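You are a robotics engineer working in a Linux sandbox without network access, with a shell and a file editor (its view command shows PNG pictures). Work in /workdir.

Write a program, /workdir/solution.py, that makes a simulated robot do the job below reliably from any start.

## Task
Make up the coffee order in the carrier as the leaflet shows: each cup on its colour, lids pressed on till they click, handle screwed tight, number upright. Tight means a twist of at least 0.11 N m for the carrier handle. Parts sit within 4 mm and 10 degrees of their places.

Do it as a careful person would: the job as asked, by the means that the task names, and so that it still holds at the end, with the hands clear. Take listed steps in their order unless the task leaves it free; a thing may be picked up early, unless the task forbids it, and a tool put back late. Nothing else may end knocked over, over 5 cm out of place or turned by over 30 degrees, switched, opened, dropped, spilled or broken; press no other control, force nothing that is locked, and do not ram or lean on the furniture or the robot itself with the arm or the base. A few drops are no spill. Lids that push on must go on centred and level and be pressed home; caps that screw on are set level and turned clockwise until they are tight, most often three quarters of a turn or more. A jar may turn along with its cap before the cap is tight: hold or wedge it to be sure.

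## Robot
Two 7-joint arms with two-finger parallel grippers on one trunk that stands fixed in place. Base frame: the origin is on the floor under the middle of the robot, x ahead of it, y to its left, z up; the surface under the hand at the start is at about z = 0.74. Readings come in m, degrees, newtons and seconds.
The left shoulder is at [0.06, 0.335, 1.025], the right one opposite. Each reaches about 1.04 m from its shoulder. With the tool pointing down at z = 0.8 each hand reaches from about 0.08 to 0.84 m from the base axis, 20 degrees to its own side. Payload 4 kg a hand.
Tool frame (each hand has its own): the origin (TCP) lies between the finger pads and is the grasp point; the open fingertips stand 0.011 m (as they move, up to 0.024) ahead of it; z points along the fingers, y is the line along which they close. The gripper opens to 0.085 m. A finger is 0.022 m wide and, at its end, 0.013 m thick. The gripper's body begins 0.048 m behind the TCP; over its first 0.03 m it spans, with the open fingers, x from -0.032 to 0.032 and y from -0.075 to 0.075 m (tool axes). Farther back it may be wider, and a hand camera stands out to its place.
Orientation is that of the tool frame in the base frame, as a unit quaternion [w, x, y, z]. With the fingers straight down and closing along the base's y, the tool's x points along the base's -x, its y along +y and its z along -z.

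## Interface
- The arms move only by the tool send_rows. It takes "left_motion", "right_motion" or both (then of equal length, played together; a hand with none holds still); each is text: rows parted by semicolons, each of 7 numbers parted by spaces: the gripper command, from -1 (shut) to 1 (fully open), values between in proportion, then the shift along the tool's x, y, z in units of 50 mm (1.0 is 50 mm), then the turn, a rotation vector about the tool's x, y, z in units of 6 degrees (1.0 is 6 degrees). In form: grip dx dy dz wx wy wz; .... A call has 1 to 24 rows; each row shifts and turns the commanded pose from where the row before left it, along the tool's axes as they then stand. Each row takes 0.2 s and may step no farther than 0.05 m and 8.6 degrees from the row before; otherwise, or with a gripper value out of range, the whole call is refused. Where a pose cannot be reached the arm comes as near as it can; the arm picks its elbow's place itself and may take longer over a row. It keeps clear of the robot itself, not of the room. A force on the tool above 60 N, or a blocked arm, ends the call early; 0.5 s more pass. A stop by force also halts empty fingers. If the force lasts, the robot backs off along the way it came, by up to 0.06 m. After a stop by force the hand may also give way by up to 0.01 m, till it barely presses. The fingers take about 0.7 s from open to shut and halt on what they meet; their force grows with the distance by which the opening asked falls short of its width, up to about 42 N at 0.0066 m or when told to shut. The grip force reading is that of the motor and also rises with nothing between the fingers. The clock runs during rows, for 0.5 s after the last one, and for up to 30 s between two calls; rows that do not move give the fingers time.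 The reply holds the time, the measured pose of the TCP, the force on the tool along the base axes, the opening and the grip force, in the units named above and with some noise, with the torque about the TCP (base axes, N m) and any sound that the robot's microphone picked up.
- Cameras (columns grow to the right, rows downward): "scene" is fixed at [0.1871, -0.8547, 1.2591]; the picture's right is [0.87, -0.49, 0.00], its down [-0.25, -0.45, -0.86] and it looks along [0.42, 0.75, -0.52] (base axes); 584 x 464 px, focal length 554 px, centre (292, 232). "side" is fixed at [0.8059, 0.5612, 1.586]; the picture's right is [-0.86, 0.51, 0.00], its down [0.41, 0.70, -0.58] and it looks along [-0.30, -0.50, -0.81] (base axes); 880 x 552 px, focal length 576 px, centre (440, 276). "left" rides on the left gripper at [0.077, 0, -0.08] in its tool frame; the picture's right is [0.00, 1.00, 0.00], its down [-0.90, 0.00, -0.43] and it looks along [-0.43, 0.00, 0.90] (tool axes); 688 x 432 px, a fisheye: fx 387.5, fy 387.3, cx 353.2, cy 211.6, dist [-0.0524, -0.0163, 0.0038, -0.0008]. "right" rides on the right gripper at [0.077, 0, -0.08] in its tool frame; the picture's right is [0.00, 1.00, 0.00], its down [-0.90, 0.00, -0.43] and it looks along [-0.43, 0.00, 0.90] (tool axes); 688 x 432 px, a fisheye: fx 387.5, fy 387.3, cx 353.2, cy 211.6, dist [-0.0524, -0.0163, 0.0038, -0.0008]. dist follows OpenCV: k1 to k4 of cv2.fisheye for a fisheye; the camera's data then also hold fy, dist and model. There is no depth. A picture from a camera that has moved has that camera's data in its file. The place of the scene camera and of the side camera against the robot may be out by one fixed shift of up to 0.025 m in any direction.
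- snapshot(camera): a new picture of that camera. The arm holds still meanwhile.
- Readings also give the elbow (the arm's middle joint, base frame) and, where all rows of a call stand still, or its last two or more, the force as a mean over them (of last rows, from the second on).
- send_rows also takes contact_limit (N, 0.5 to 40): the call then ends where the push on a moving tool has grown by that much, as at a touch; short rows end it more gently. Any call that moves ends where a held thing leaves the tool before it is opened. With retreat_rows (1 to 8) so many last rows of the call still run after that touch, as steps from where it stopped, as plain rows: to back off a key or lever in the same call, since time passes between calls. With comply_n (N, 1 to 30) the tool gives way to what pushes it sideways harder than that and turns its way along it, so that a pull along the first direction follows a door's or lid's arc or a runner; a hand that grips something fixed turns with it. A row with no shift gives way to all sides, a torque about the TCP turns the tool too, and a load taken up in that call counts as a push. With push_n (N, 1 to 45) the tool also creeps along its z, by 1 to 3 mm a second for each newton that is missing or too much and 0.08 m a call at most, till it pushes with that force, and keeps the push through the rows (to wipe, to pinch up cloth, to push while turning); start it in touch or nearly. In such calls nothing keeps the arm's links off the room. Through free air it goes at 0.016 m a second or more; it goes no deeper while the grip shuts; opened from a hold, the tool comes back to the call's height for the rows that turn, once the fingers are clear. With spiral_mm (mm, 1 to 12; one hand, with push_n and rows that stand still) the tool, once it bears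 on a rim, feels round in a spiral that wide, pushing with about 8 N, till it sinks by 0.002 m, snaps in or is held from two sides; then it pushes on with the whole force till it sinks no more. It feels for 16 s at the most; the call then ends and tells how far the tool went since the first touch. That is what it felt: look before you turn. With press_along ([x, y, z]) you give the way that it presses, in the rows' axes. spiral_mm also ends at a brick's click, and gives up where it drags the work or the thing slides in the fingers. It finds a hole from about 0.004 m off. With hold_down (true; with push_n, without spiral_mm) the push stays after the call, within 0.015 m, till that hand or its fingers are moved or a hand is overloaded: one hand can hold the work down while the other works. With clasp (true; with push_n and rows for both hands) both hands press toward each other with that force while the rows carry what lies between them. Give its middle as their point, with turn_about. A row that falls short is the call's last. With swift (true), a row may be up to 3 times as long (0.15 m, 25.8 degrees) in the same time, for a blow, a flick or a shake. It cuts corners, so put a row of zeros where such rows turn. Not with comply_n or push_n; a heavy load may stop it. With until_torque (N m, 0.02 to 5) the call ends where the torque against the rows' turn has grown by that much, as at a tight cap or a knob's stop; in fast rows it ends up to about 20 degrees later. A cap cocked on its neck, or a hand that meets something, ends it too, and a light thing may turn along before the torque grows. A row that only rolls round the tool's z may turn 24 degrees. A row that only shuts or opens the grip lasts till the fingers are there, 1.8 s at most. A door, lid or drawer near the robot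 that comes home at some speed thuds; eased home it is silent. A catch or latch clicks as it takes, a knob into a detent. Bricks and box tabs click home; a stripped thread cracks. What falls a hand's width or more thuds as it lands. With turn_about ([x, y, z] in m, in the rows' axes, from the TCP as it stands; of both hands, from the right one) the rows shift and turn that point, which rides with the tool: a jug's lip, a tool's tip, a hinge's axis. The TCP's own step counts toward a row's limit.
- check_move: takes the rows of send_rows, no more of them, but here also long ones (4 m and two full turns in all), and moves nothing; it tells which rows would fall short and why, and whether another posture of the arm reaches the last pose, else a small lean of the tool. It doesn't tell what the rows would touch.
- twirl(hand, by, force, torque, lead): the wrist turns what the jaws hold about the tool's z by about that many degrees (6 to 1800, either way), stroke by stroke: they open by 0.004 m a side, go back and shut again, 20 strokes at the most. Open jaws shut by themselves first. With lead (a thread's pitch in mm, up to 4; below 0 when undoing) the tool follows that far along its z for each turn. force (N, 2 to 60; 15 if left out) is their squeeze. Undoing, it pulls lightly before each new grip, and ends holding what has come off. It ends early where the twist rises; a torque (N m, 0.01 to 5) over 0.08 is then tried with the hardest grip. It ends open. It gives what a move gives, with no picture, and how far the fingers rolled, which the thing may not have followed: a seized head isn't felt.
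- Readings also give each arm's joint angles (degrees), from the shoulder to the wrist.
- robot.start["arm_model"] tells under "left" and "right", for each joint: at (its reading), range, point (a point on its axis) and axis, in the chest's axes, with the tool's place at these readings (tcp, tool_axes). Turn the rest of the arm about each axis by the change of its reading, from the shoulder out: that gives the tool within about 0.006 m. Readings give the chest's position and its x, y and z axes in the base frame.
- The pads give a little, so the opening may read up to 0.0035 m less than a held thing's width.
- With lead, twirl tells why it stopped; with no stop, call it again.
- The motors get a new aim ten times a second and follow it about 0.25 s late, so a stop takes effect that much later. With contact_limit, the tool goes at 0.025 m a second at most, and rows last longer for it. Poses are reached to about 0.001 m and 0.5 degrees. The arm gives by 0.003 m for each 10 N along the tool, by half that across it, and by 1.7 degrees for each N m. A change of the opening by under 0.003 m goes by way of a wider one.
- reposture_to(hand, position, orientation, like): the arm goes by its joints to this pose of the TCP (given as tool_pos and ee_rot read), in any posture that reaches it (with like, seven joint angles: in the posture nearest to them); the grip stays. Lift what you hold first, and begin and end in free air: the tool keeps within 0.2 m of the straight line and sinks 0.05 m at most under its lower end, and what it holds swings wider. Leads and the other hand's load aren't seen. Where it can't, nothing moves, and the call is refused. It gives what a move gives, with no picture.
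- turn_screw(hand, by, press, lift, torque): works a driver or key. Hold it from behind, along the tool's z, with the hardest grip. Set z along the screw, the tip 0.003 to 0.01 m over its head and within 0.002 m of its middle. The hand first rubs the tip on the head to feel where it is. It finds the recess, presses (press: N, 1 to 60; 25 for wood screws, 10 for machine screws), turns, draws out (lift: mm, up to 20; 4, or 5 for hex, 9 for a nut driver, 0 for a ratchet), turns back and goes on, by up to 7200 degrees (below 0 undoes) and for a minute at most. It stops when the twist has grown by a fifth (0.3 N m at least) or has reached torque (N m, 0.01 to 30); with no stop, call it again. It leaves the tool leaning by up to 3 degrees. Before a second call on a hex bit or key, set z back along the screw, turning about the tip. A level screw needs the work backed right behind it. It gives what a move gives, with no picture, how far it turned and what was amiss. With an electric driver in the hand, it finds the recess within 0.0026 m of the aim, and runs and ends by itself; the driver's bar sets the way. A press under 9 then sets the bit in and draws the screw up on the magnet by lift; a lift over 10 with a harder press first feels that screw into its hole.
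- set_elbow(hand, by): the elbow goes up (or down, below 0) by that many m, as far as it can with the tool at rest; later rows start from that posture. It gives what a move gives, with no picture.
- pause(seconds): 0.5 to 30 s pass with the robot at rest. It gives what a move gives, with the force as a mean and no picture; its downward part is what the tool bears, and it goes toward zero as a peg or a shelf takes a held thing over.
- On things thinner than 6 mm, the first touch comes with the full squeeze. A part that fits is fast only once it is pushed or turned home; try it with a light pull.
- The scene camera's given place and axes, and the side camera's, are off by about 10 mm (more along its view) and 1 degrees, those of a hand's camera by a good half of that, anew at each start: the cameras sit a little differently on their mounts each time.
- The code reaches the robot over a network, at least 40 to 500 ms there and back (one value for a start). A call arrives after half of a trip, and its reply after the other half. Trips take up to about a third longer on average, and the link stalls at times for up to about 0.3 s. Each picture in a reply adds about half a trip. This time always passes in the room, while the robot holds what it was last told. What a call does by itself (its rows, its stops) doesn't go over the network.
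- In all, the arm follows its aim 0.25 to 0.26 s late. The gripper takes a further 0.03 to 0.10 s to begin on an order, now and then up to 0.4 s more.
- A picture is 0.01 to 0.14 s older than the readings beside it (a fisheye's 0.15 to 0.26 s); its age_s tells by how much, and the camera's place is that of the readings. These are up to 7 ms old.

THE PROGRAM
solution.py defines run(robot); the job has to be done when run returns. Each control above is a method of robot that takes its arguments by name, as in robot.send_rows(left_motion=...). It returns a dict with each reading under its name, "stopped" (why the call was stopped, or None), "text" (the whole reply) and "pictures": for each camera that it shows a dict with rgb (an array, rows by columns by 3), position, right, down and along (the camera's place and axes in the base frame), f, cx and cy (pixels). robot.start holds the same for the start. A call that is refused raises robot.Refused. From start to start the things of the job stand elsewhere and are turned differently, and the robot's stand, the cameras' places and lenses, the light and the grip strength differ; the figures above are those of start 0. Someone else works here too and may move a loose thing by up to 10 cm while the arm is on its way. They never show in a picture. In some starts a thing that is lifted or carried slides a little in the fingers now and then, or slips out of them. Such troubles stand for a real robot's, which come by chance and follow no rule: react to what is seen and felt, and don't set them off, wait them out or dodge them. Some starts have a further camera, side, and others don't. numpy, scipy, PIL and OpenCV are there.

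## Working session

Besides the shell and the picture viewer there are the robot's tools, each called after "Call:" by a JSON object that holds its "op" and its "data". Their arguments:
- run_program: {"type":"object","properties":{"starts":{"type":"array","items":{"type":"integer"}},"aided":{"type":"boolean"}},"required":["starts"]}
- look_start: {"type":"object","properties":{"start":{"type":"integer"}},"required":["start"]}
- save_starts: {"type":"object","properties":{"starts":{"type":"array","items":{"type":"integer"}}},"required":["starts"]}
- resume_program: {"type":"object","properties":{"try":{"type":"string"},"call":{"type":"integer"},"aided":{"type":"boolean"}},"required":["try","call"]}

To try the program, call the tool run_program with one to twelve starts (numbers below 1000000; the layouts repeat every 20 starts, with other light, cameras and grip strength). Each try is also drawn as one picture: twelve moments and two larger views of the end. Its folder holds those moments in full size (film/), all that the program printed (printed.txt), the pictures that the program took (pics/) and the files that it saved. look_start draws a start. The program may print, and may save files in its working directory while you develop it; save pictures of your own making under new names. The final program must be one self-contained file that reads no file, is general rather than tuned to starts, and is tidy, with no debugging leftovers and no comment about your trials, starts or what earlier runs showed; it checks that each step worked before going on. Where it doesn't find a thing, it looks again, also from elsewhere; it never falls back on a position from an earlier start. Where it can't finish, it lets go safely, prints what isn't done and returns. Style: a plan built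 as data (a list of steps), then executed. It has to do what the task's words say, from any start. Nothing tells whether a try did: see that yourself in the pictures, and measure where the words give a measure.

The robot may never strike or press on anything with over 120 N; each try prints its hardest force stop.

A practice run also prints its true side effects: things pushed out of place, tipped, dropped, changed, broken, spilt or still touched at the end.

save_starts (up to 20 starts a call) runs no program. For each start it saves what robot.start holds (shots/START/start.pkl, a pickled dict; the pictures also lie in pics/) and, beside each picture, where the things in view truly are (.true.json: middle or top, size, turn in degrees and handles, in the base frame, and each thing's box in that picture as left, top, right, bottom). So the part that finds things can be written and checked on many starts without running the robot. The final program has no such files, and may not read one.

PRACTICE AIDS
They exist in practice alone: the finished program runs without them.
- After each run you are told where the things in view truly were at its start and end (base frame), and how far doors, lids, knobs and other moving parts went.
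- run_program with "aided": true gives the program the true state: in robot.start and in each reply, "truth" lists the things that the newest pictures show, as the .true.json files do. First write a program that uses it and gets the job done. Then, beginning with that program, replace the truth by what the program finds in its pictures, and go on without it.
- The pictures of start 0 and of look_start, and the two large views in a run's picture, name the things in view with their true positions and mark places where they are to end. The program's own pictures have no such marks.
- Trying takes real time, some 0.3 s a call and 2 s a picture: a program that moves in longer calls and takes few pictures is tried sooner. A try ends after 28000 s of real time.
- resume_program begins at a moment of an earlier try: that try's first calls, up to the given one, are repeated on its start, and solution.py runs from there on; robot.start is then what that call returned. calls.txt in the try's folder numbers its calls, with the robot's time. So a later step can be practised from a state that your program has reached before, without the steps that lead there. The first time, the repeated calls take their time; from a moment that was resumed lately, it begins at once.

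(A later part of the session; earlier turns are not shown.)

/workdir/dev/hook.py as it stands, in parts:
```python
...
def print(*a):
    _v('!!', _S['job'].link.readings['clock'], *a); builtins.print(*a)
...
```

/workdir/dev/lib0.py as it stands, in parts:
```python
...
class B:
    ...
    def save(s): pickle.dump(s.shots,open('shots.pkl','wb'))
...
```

View /workdir/v/lab0.png

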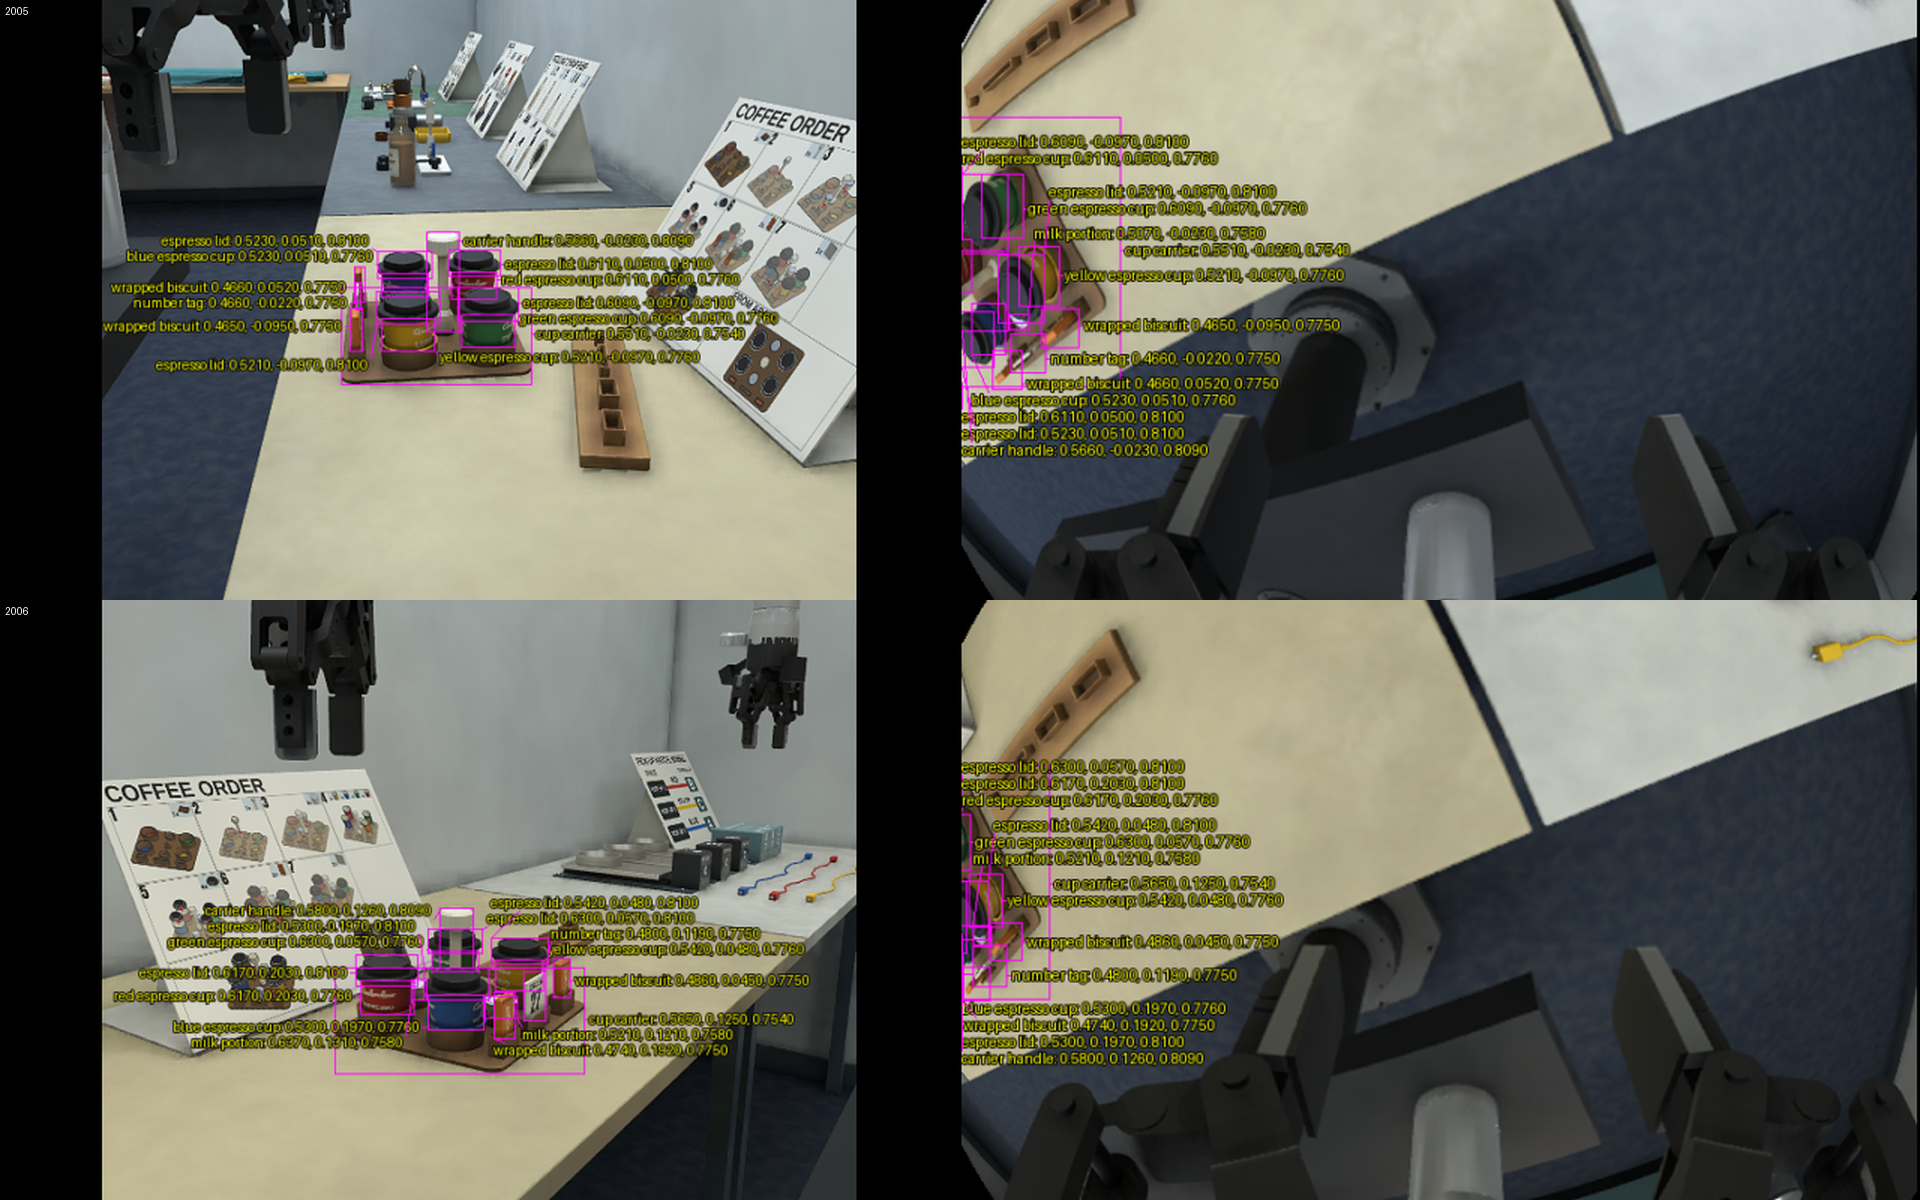

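View /workdir/v/lab1.png

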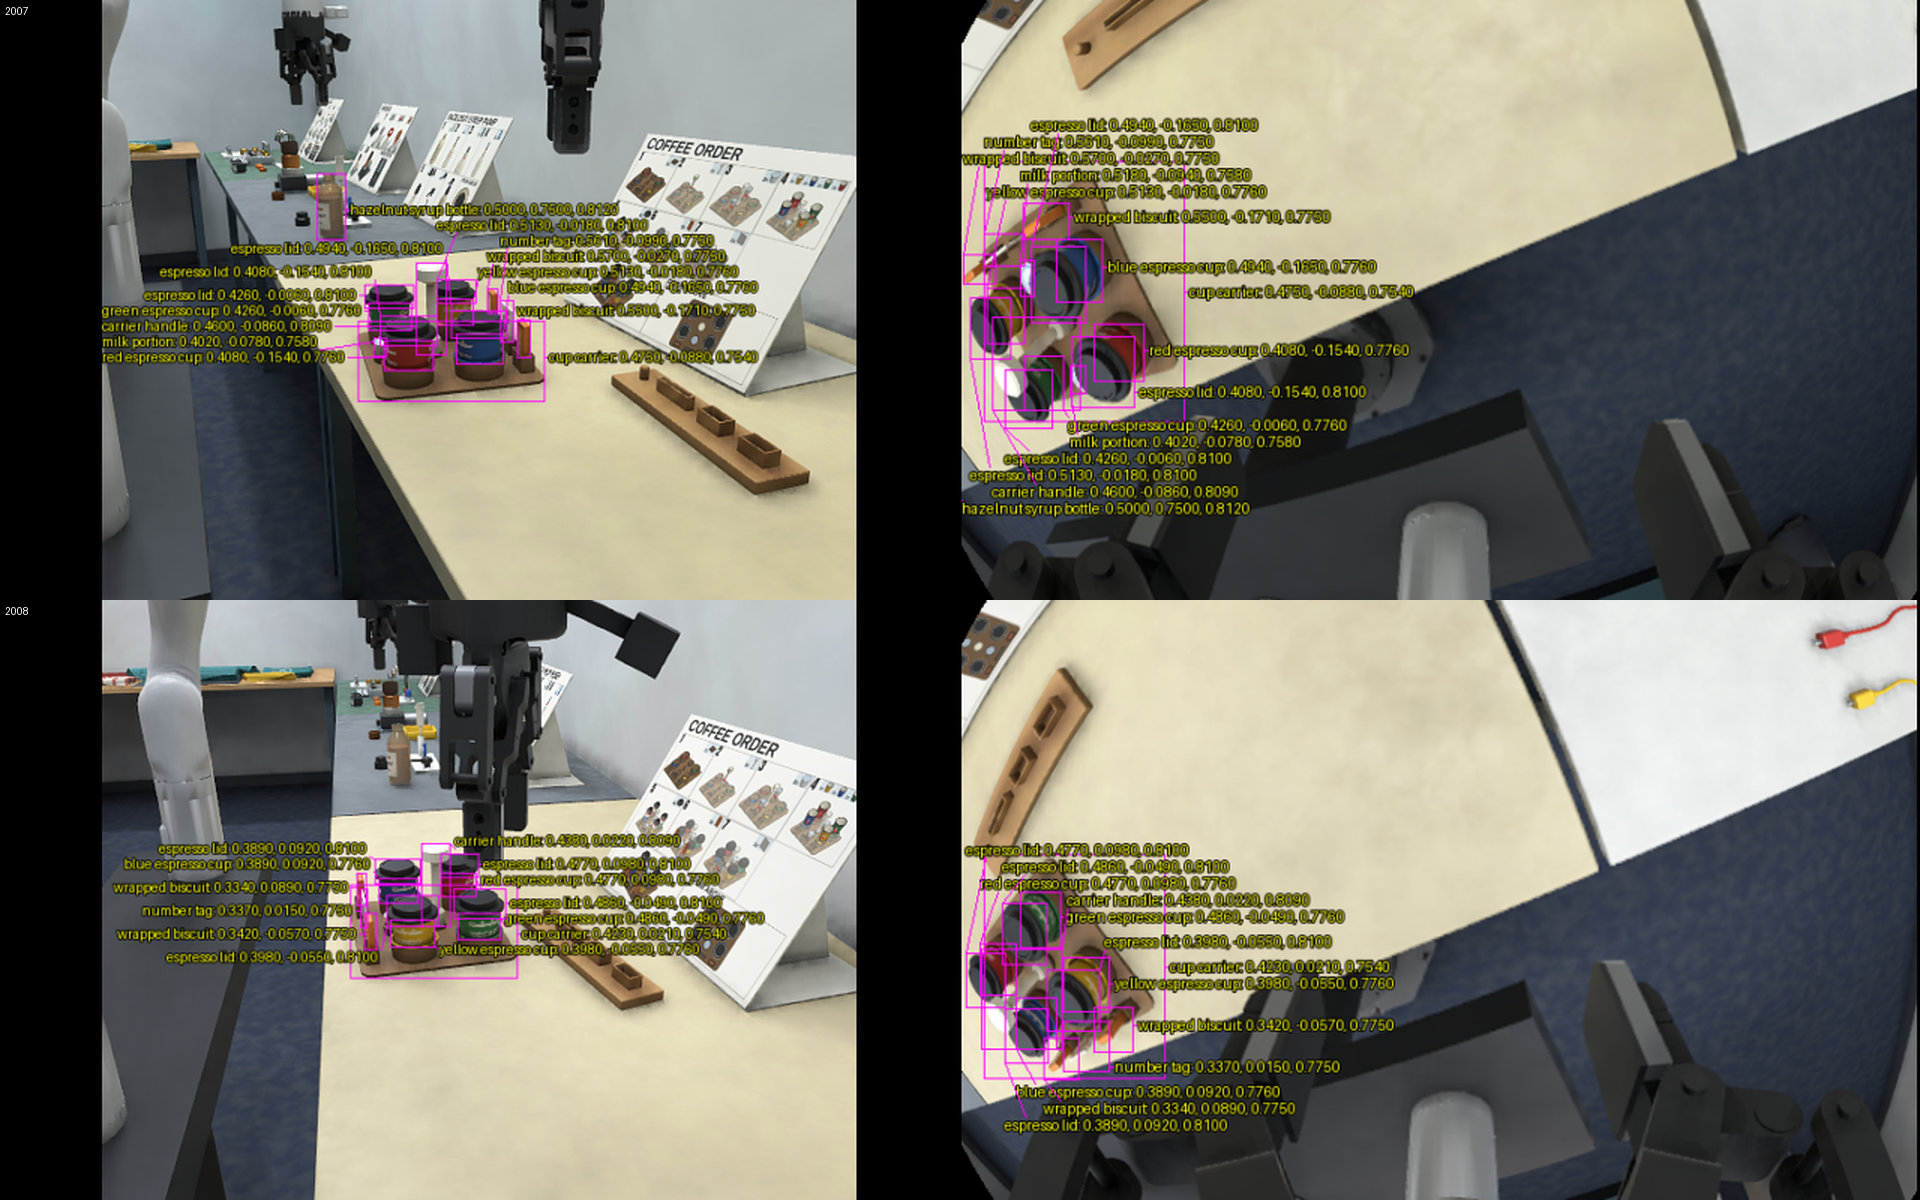

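View /workdir/v/lab2.png

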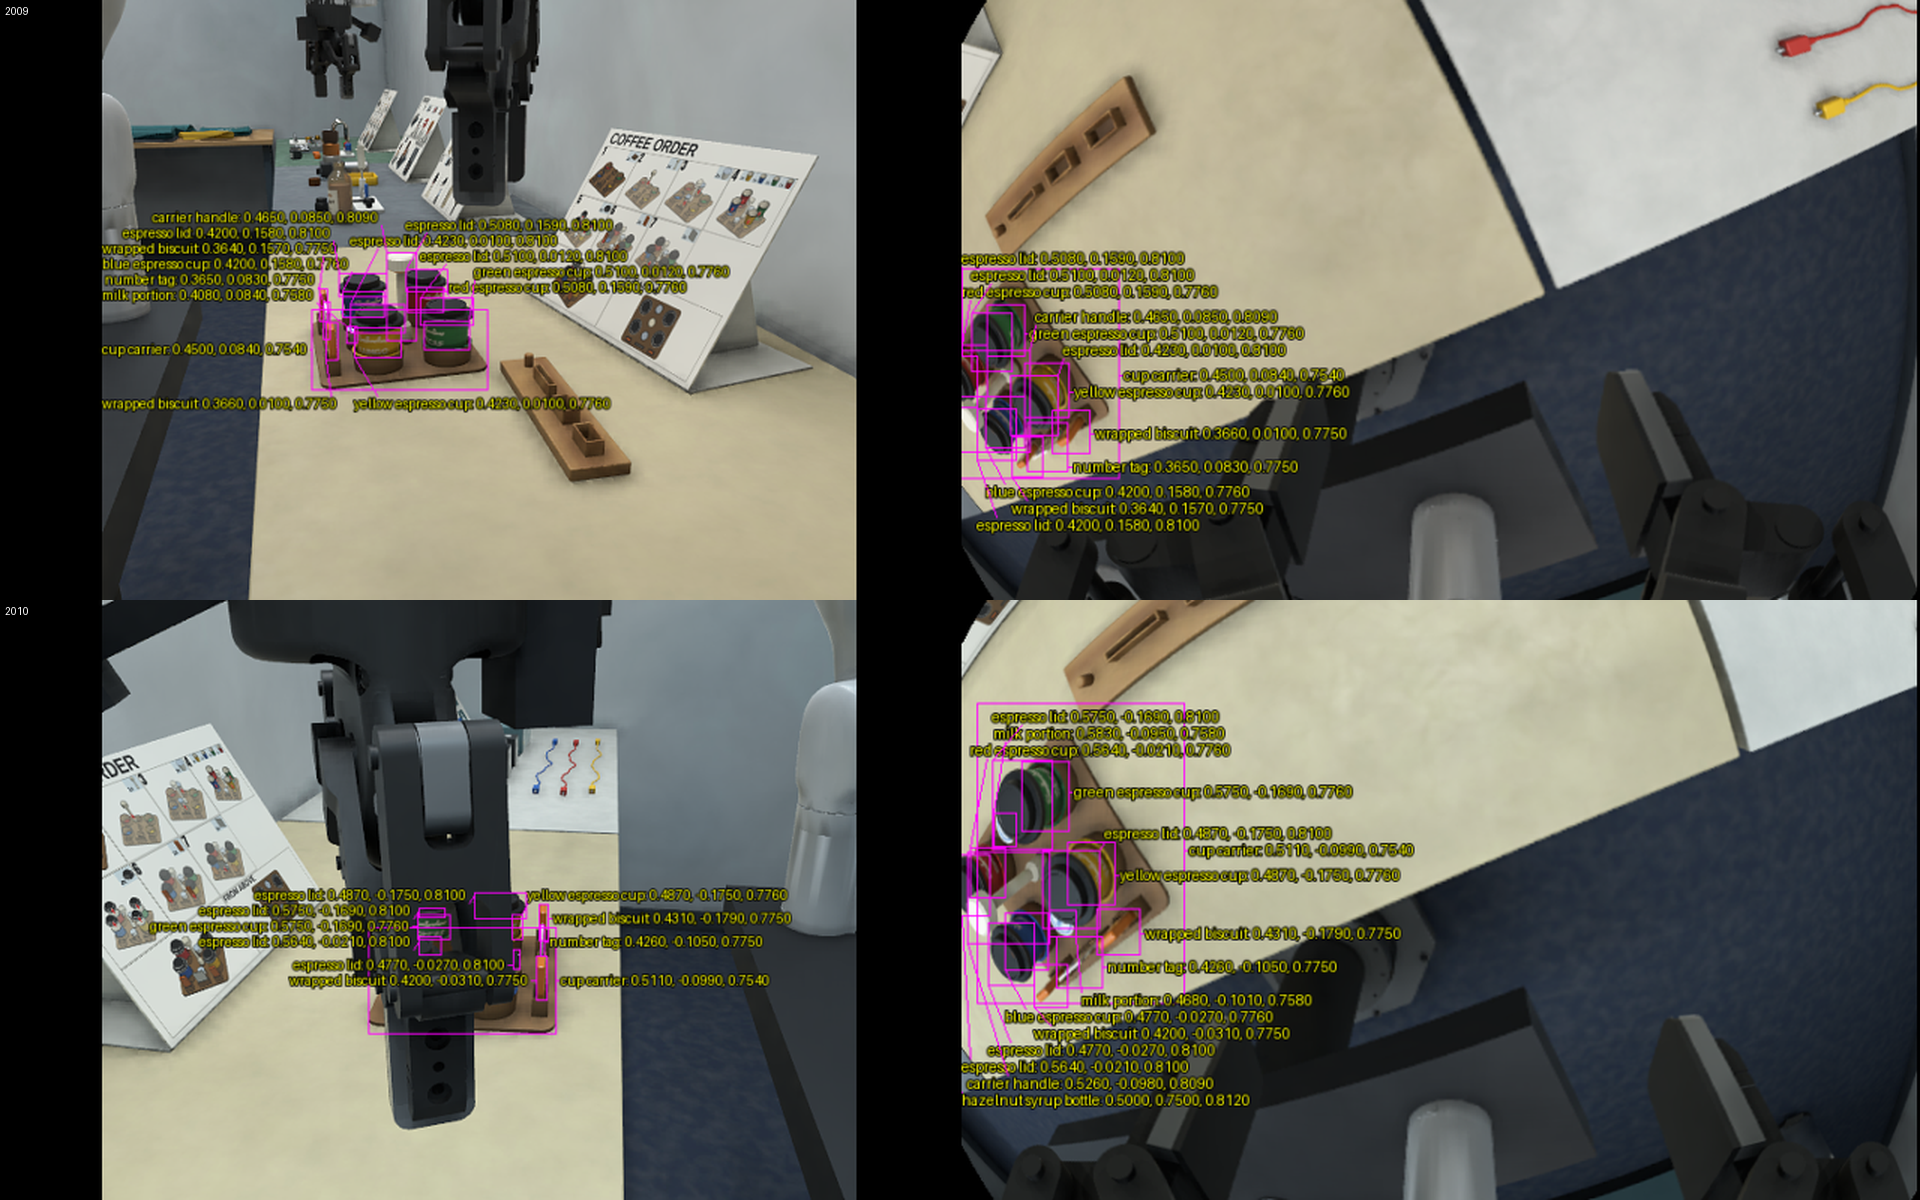

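View /workdir/v/lab3.png

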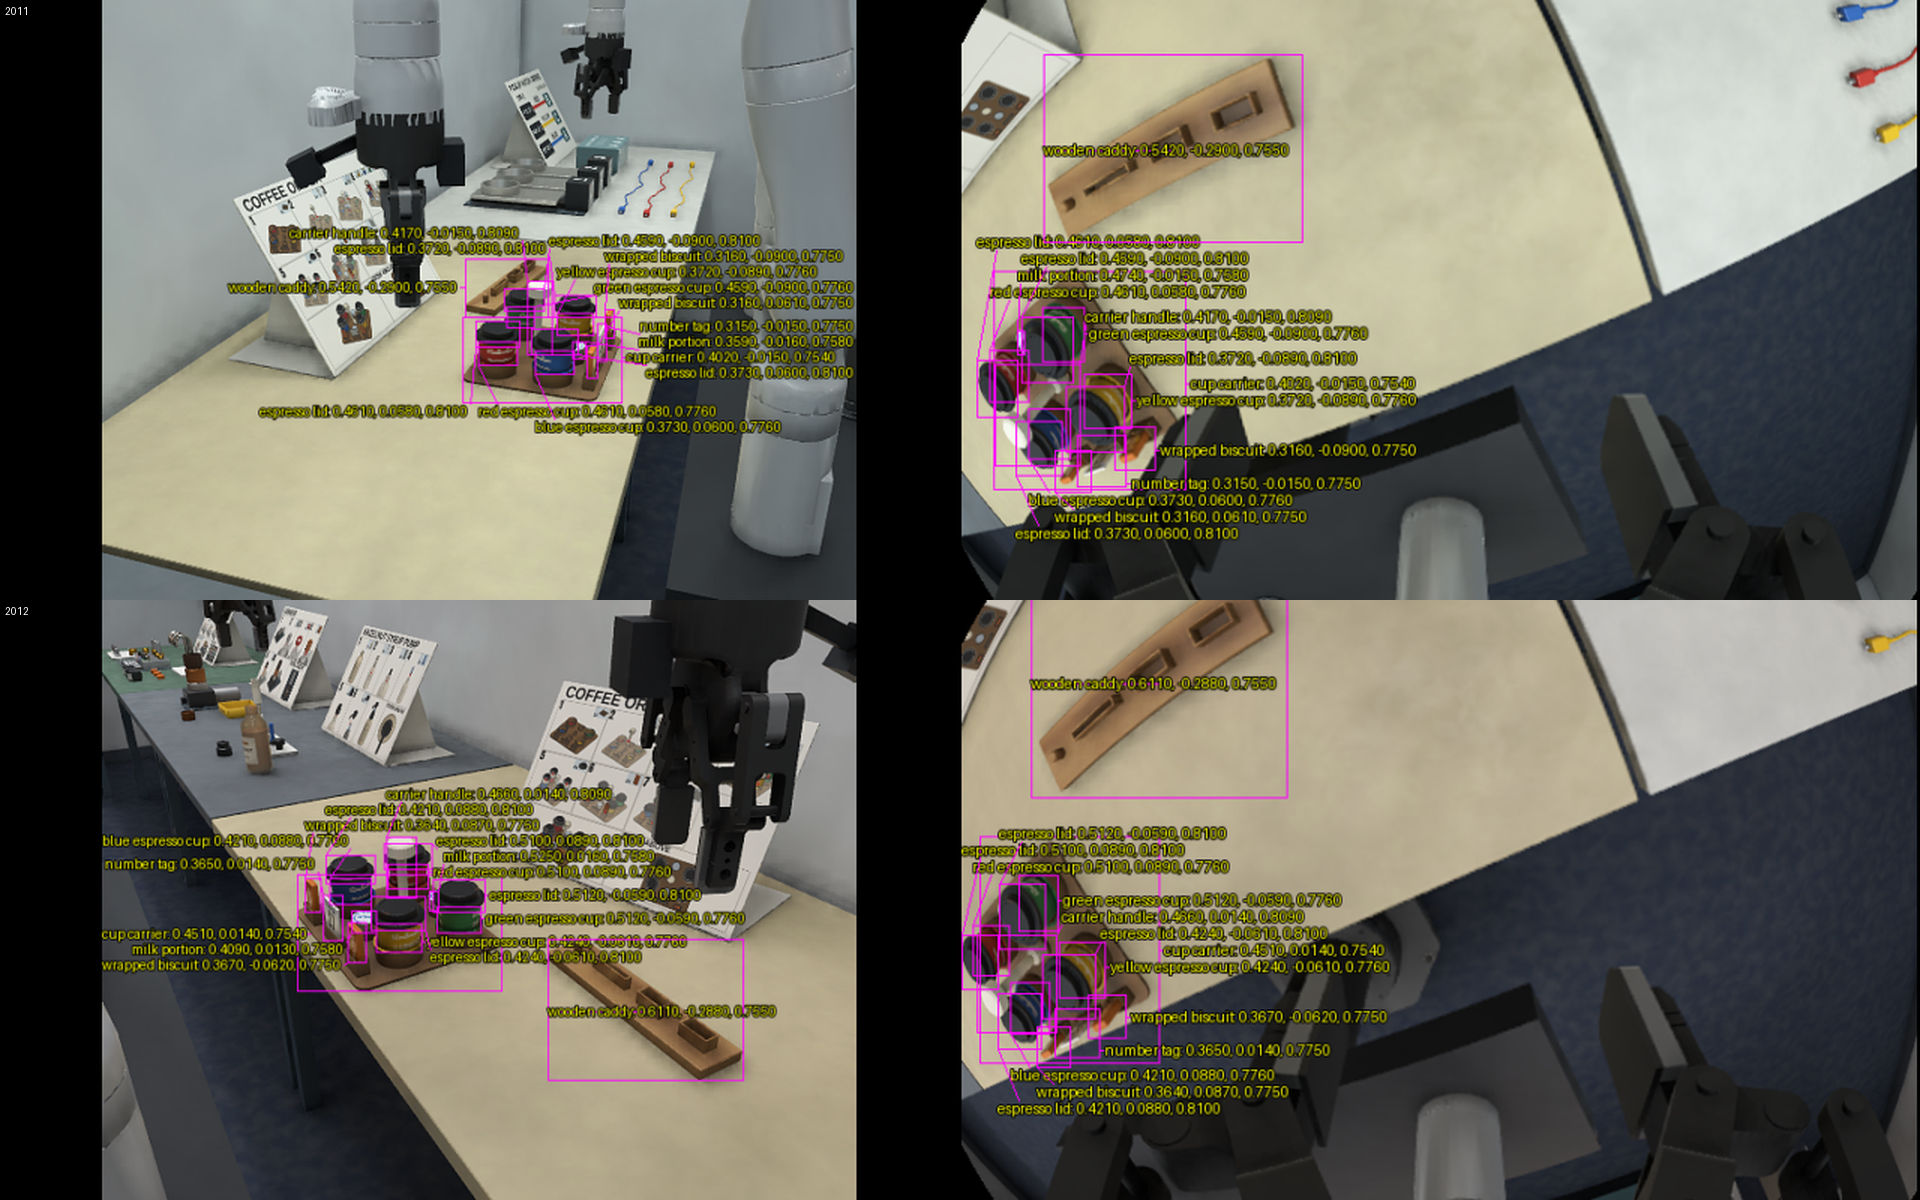

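View /workdir/v/lab4.png

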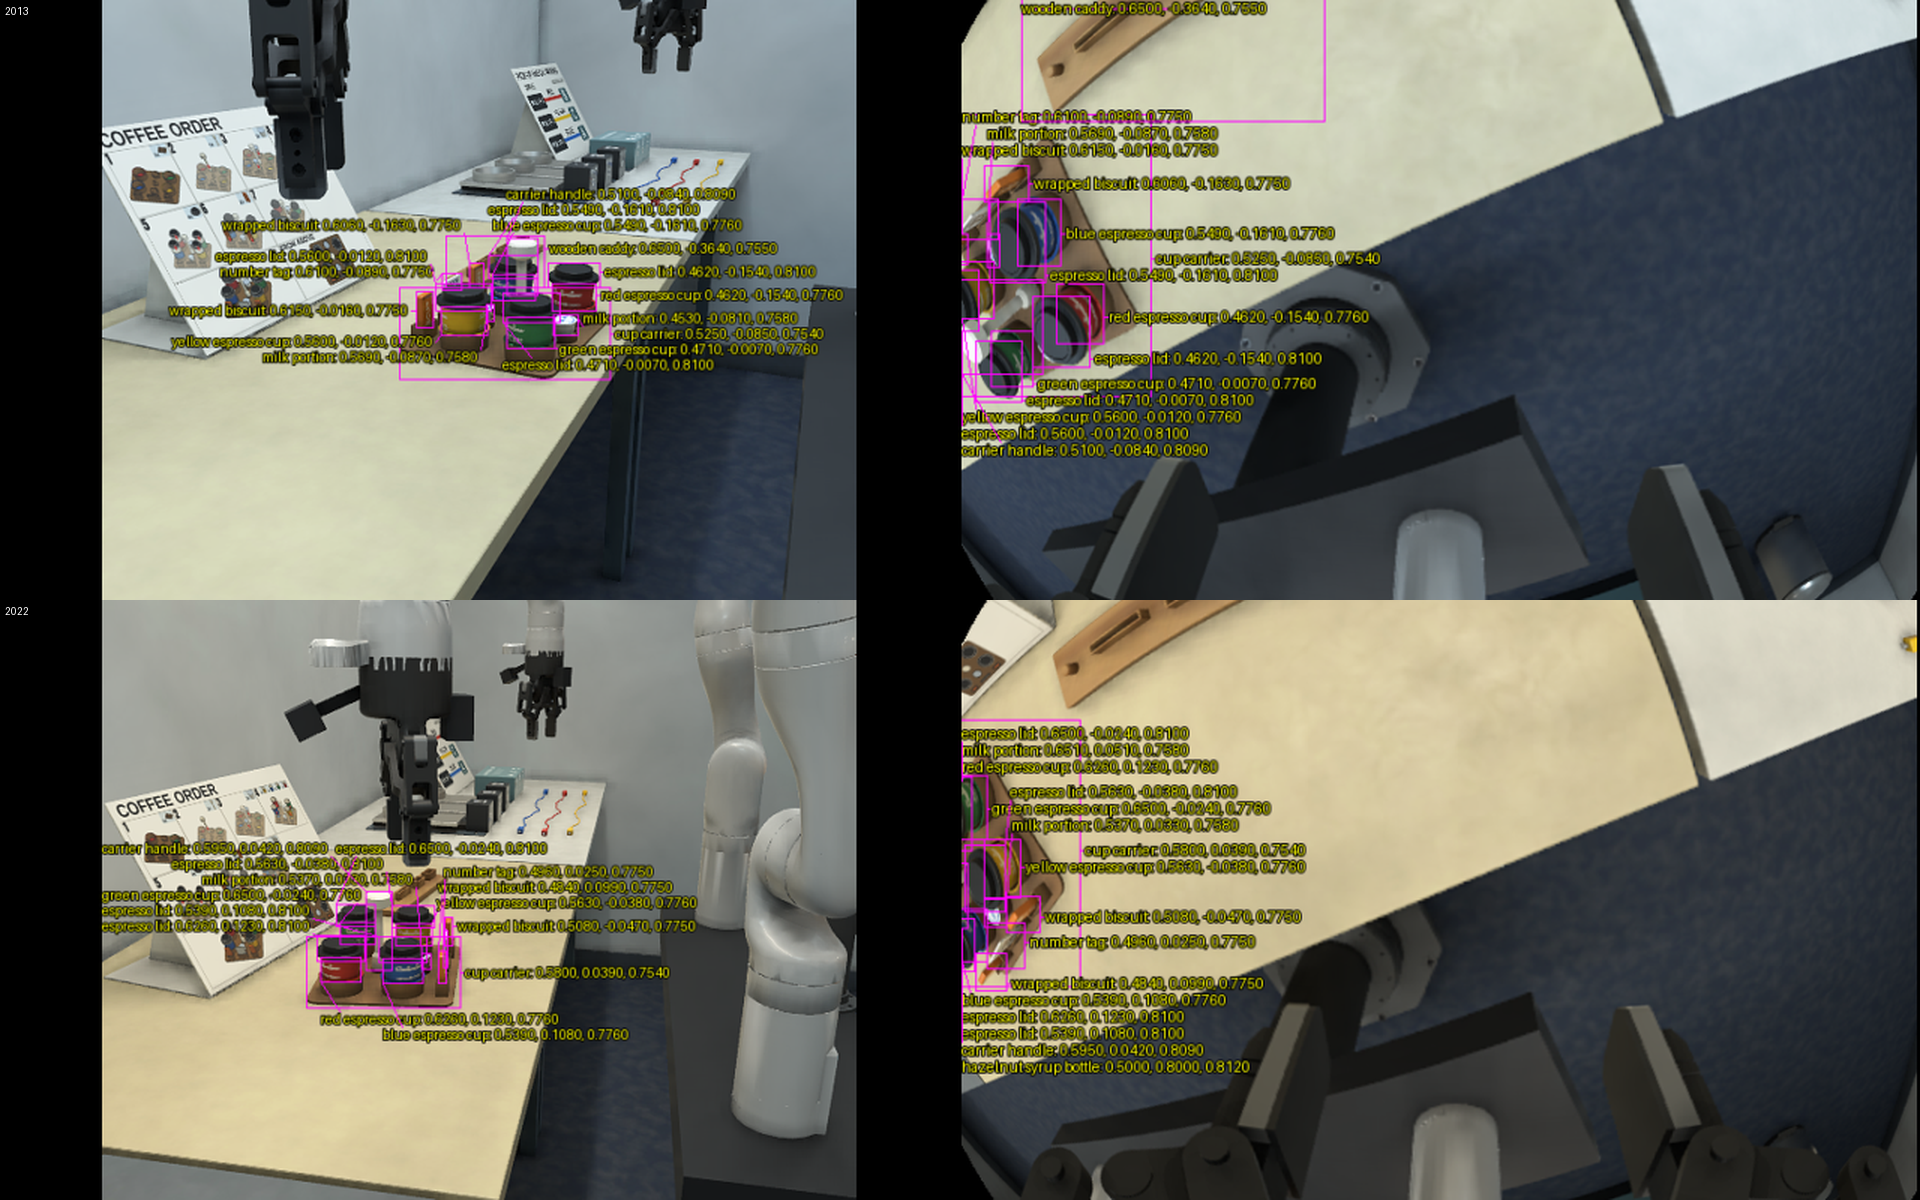

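```bash
cd /workdir && python3 - <<'E'
import numpy as np, glob
from PIL import Image, ImageDraw
# mm: handle, red, green, blue, yellow, tag, biscuits, milks
D={
2005:[(566,-23),(611,50),(609,-97),(523,51),(521,-97),(466,-22),[(466,52),(465,-95)],[(507,-23)]],
2006:[(580,126),(617,203),(630,57),(530,197),(542,48),(480,119),[(486,45),(474,192)],[(521,121),(637,131)]],
2007:[(460,-86),(408,-154),(426,-6),(494,-165),(513,-18),(561,-99),[(570,-27),(550,-171)],[(518,-94),(402,-78)]],
2008:[(438,22),(477,98),(486,-49),(389,92),(398,-55),(337,15),[(334,89),(342,-57)],[]],
2009:[(465,85),(508,159),(510,12),(420,158),(423,10),(365,83),[(364,157),(366,10)],[(408,84)]],
2010:[(526,-98),(564,-21),(575,-169),(477,-27),(487,-175),(426,-105),[(431,-179),(420,-31)],[(583,-95),(468,-101)]],
2011:[(417,-15),(461,58),(459,-90),(373,60),(372,-89),(315,-15),[(316,-90),(316,61)],[(474,-15),(359,-16)]],
2012:[(466,14),(510,89),(512,-59),(421,88),(424,-61),(365,14),[(364,87),(367,-62)],[(525,16),(409,13)]],
2013:[(510,-84),(462,-154),(471,-7),(549,-161),(560,-12),(610,-89),[(606,-163),(615,-16)],[(569,-87),(453,-81)]],
2022:[(595,42),(626,123),(650,-24),(539,108),(563,-38),(496,25),[(484,99),(508,-47)],[(651,51),(537,33)]]}
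W=np.array([(-74,44),(74,44),(-74,-44),(74,-44)])@[1,1j]
for s,d in D.items():
    c=lambda p:complex(*p)-complex(*d[0])
    cups=np.array([c(p) for p in d[1:5]]); r=(cups*W.conj()).sum(); r/=abs(r)
    e=lambda ps,ts:[round(min(abs(c(p)/r-t) for t in ts),1) for p in ps]
    print(s,'cups',np.round(abs(cups/r-W),1),'tag',e([d[5]],[-101j]),'bisc',e(d[6],[74-101j,-74-101j]),'milk',e(d[7],[58j,-58j]))
fs=[]
for s in (2005,2008,2009):
    fs+=sorted(glob.glob(f'runs/036_start{s}/pics/*.png'))[-3:]
M=Image.new('RGB',(516*3,324*3))
for i,f in enumerate(fs):
    im=Image.open(f).convert('RGB').resize((516,324)); ImageDraw.Draw(im).text((5,5),f[-24:],fill=(255,0,0)); M.paste(im,(516*(i%3),324*(i//3)))
M.save('v/last2.png')
E
cmp solution.py runs/036_start2005/solution.py && echo same
```

```text
2005 cups [0.5 0.5 0.5 0.5] tag [np.float64(1.0)] bisc [np.float64(0.2), np.float64(1.2)] milk [np.float64(1.2)]
2006 cups [0.7 1.  1.  0.7] tag [np.float64(1.7)] bisc [np.float64(1.3), np.float64(1.2)] milk [np.float64(1.2), np.float64(0.8)]
2007 cups [1.  1.1 0.3 0.2] tag [np.float64(0.8)] bisc [np.float64(1.7), np.float64(1.4)] milk [np.float64(0.8), np.float64(0.8)]
2008 cups [0.7 0.6 1.2 0.8] tag [np.float64(0.7)] bisc [np.float64(1.5), np.float64(1.2)] milk []
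2009 cups [0.8 0.3 0.3 0.8] tag [np.float64(1.0)] bisc [np.float64(1.3), np.float64(1.0)] milk [np.float64(1.0)]
2010 cups [0.7 0.3 0.3 0.3] tag [np.float64(0.8)] bisc [np.float64(0.6), np.float64(0.3)] milk [np.float64(1.4), np.float64(1.1)]
2011 cups [1.  1.2 1.  0.5] tag [np.float64(1.6)] bisc [np.float64(2.4), np.float64(1.2)] milk [np.float64(1.2), np.float64(1.7)]
2012 cups [1.3 0.8 0.8 0.8] tag [np.float64(1.7)] bisc [np.float64(0.8), np.float64(0.8)] milk [np.float64(1.4), np.float64(1.0)]
2013 cups [1.2 0.2 0.2 1.6] tag [np.float64(2.0)] bisc [np.float64(1.7), np.float64(1.3)] milk [np.float64(1.5), np.float64(1.3)]
2022 cups [0.9 0.5 0.6 0.6] tag [np.float64(0.9)] bisc [np.float64(0.8), np.float64(0.8)] milk [np.float64(1.3), np.float64(0.9)]
same
```

View /workdir/v/last2.png

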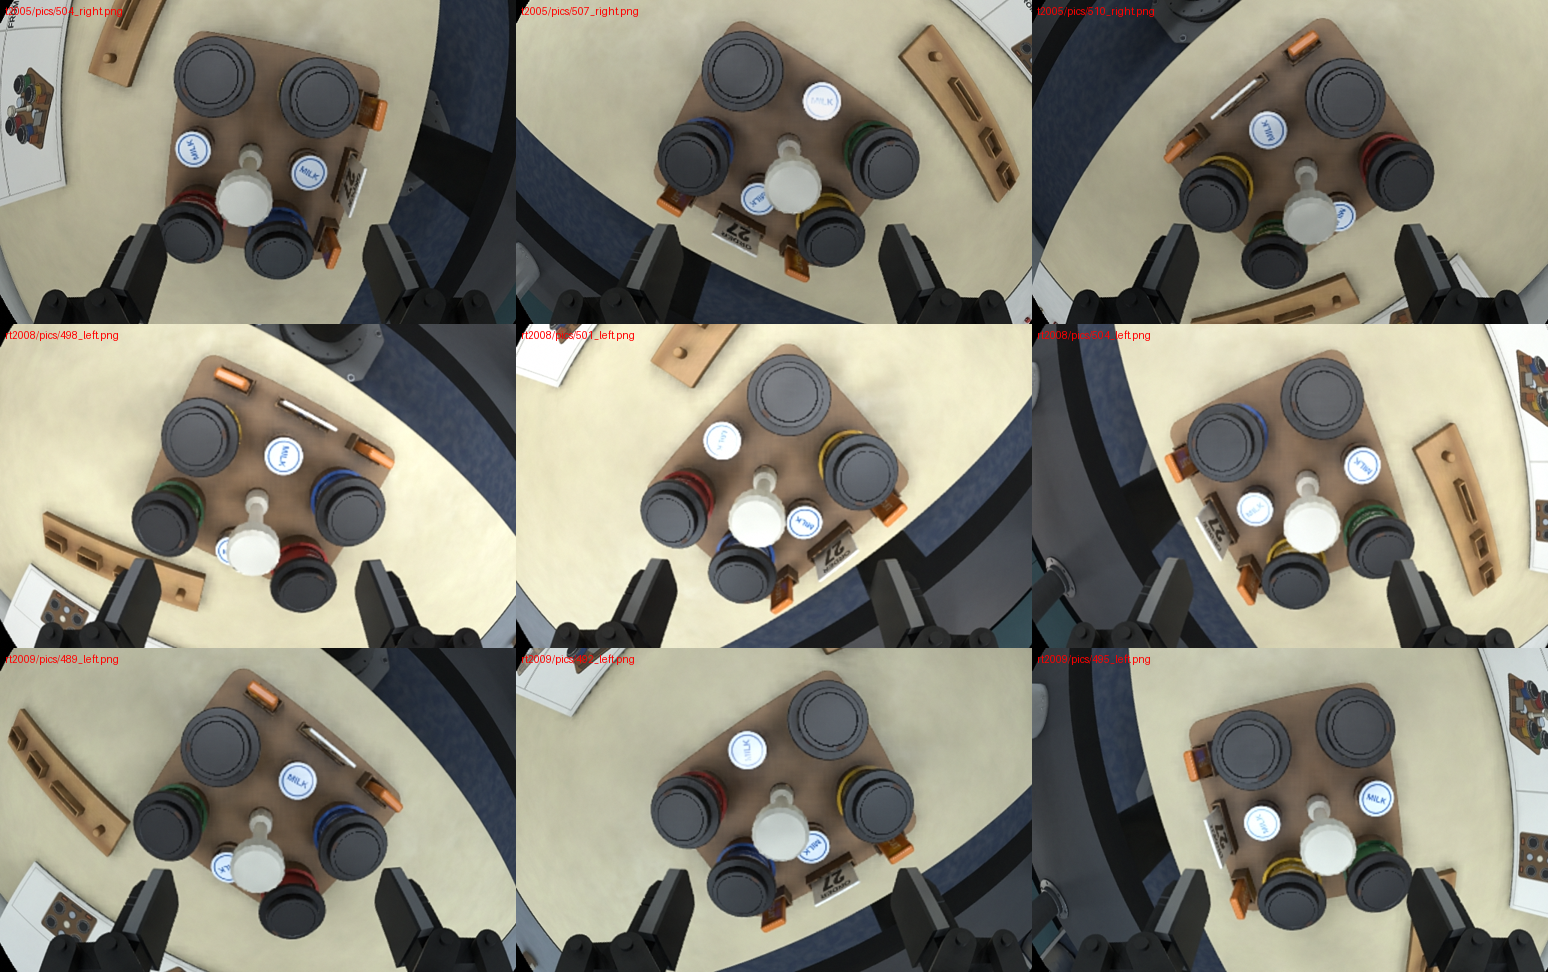

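```bash
cd /workdir && python3 - <<'E'
from PIL import Image, ImageDraw
import glob
fs=sorted(glob.glob('runs/036_start2022/film/*.png'))[:6]
M=Image.new('RGB',(640*3,400*2))
for i,f in enumerate(fs):
    im=Image.open(f).convert('RGB'); ImageDraw.Draw(im).text((5,5),f[-14:],fill=(255,0,0)); M.paste(im,(640*(i%3),400*(i//3)))
M.save('v/h2022.png')
E
```

```text
(no output)
```

View /workdir/v/h2022.png

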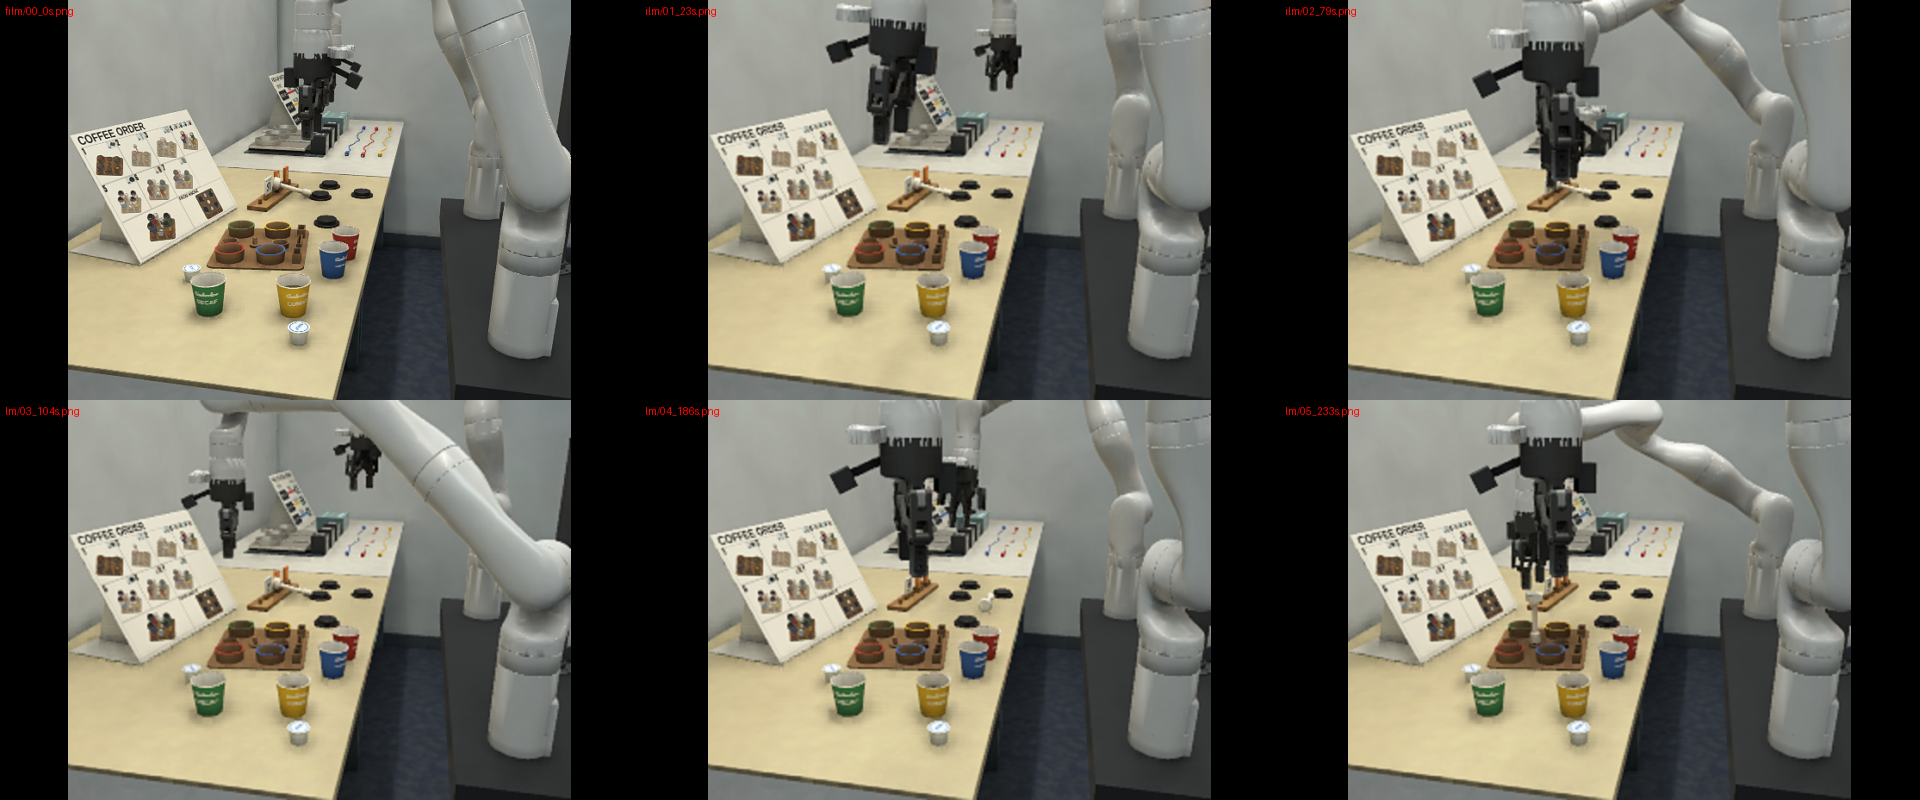

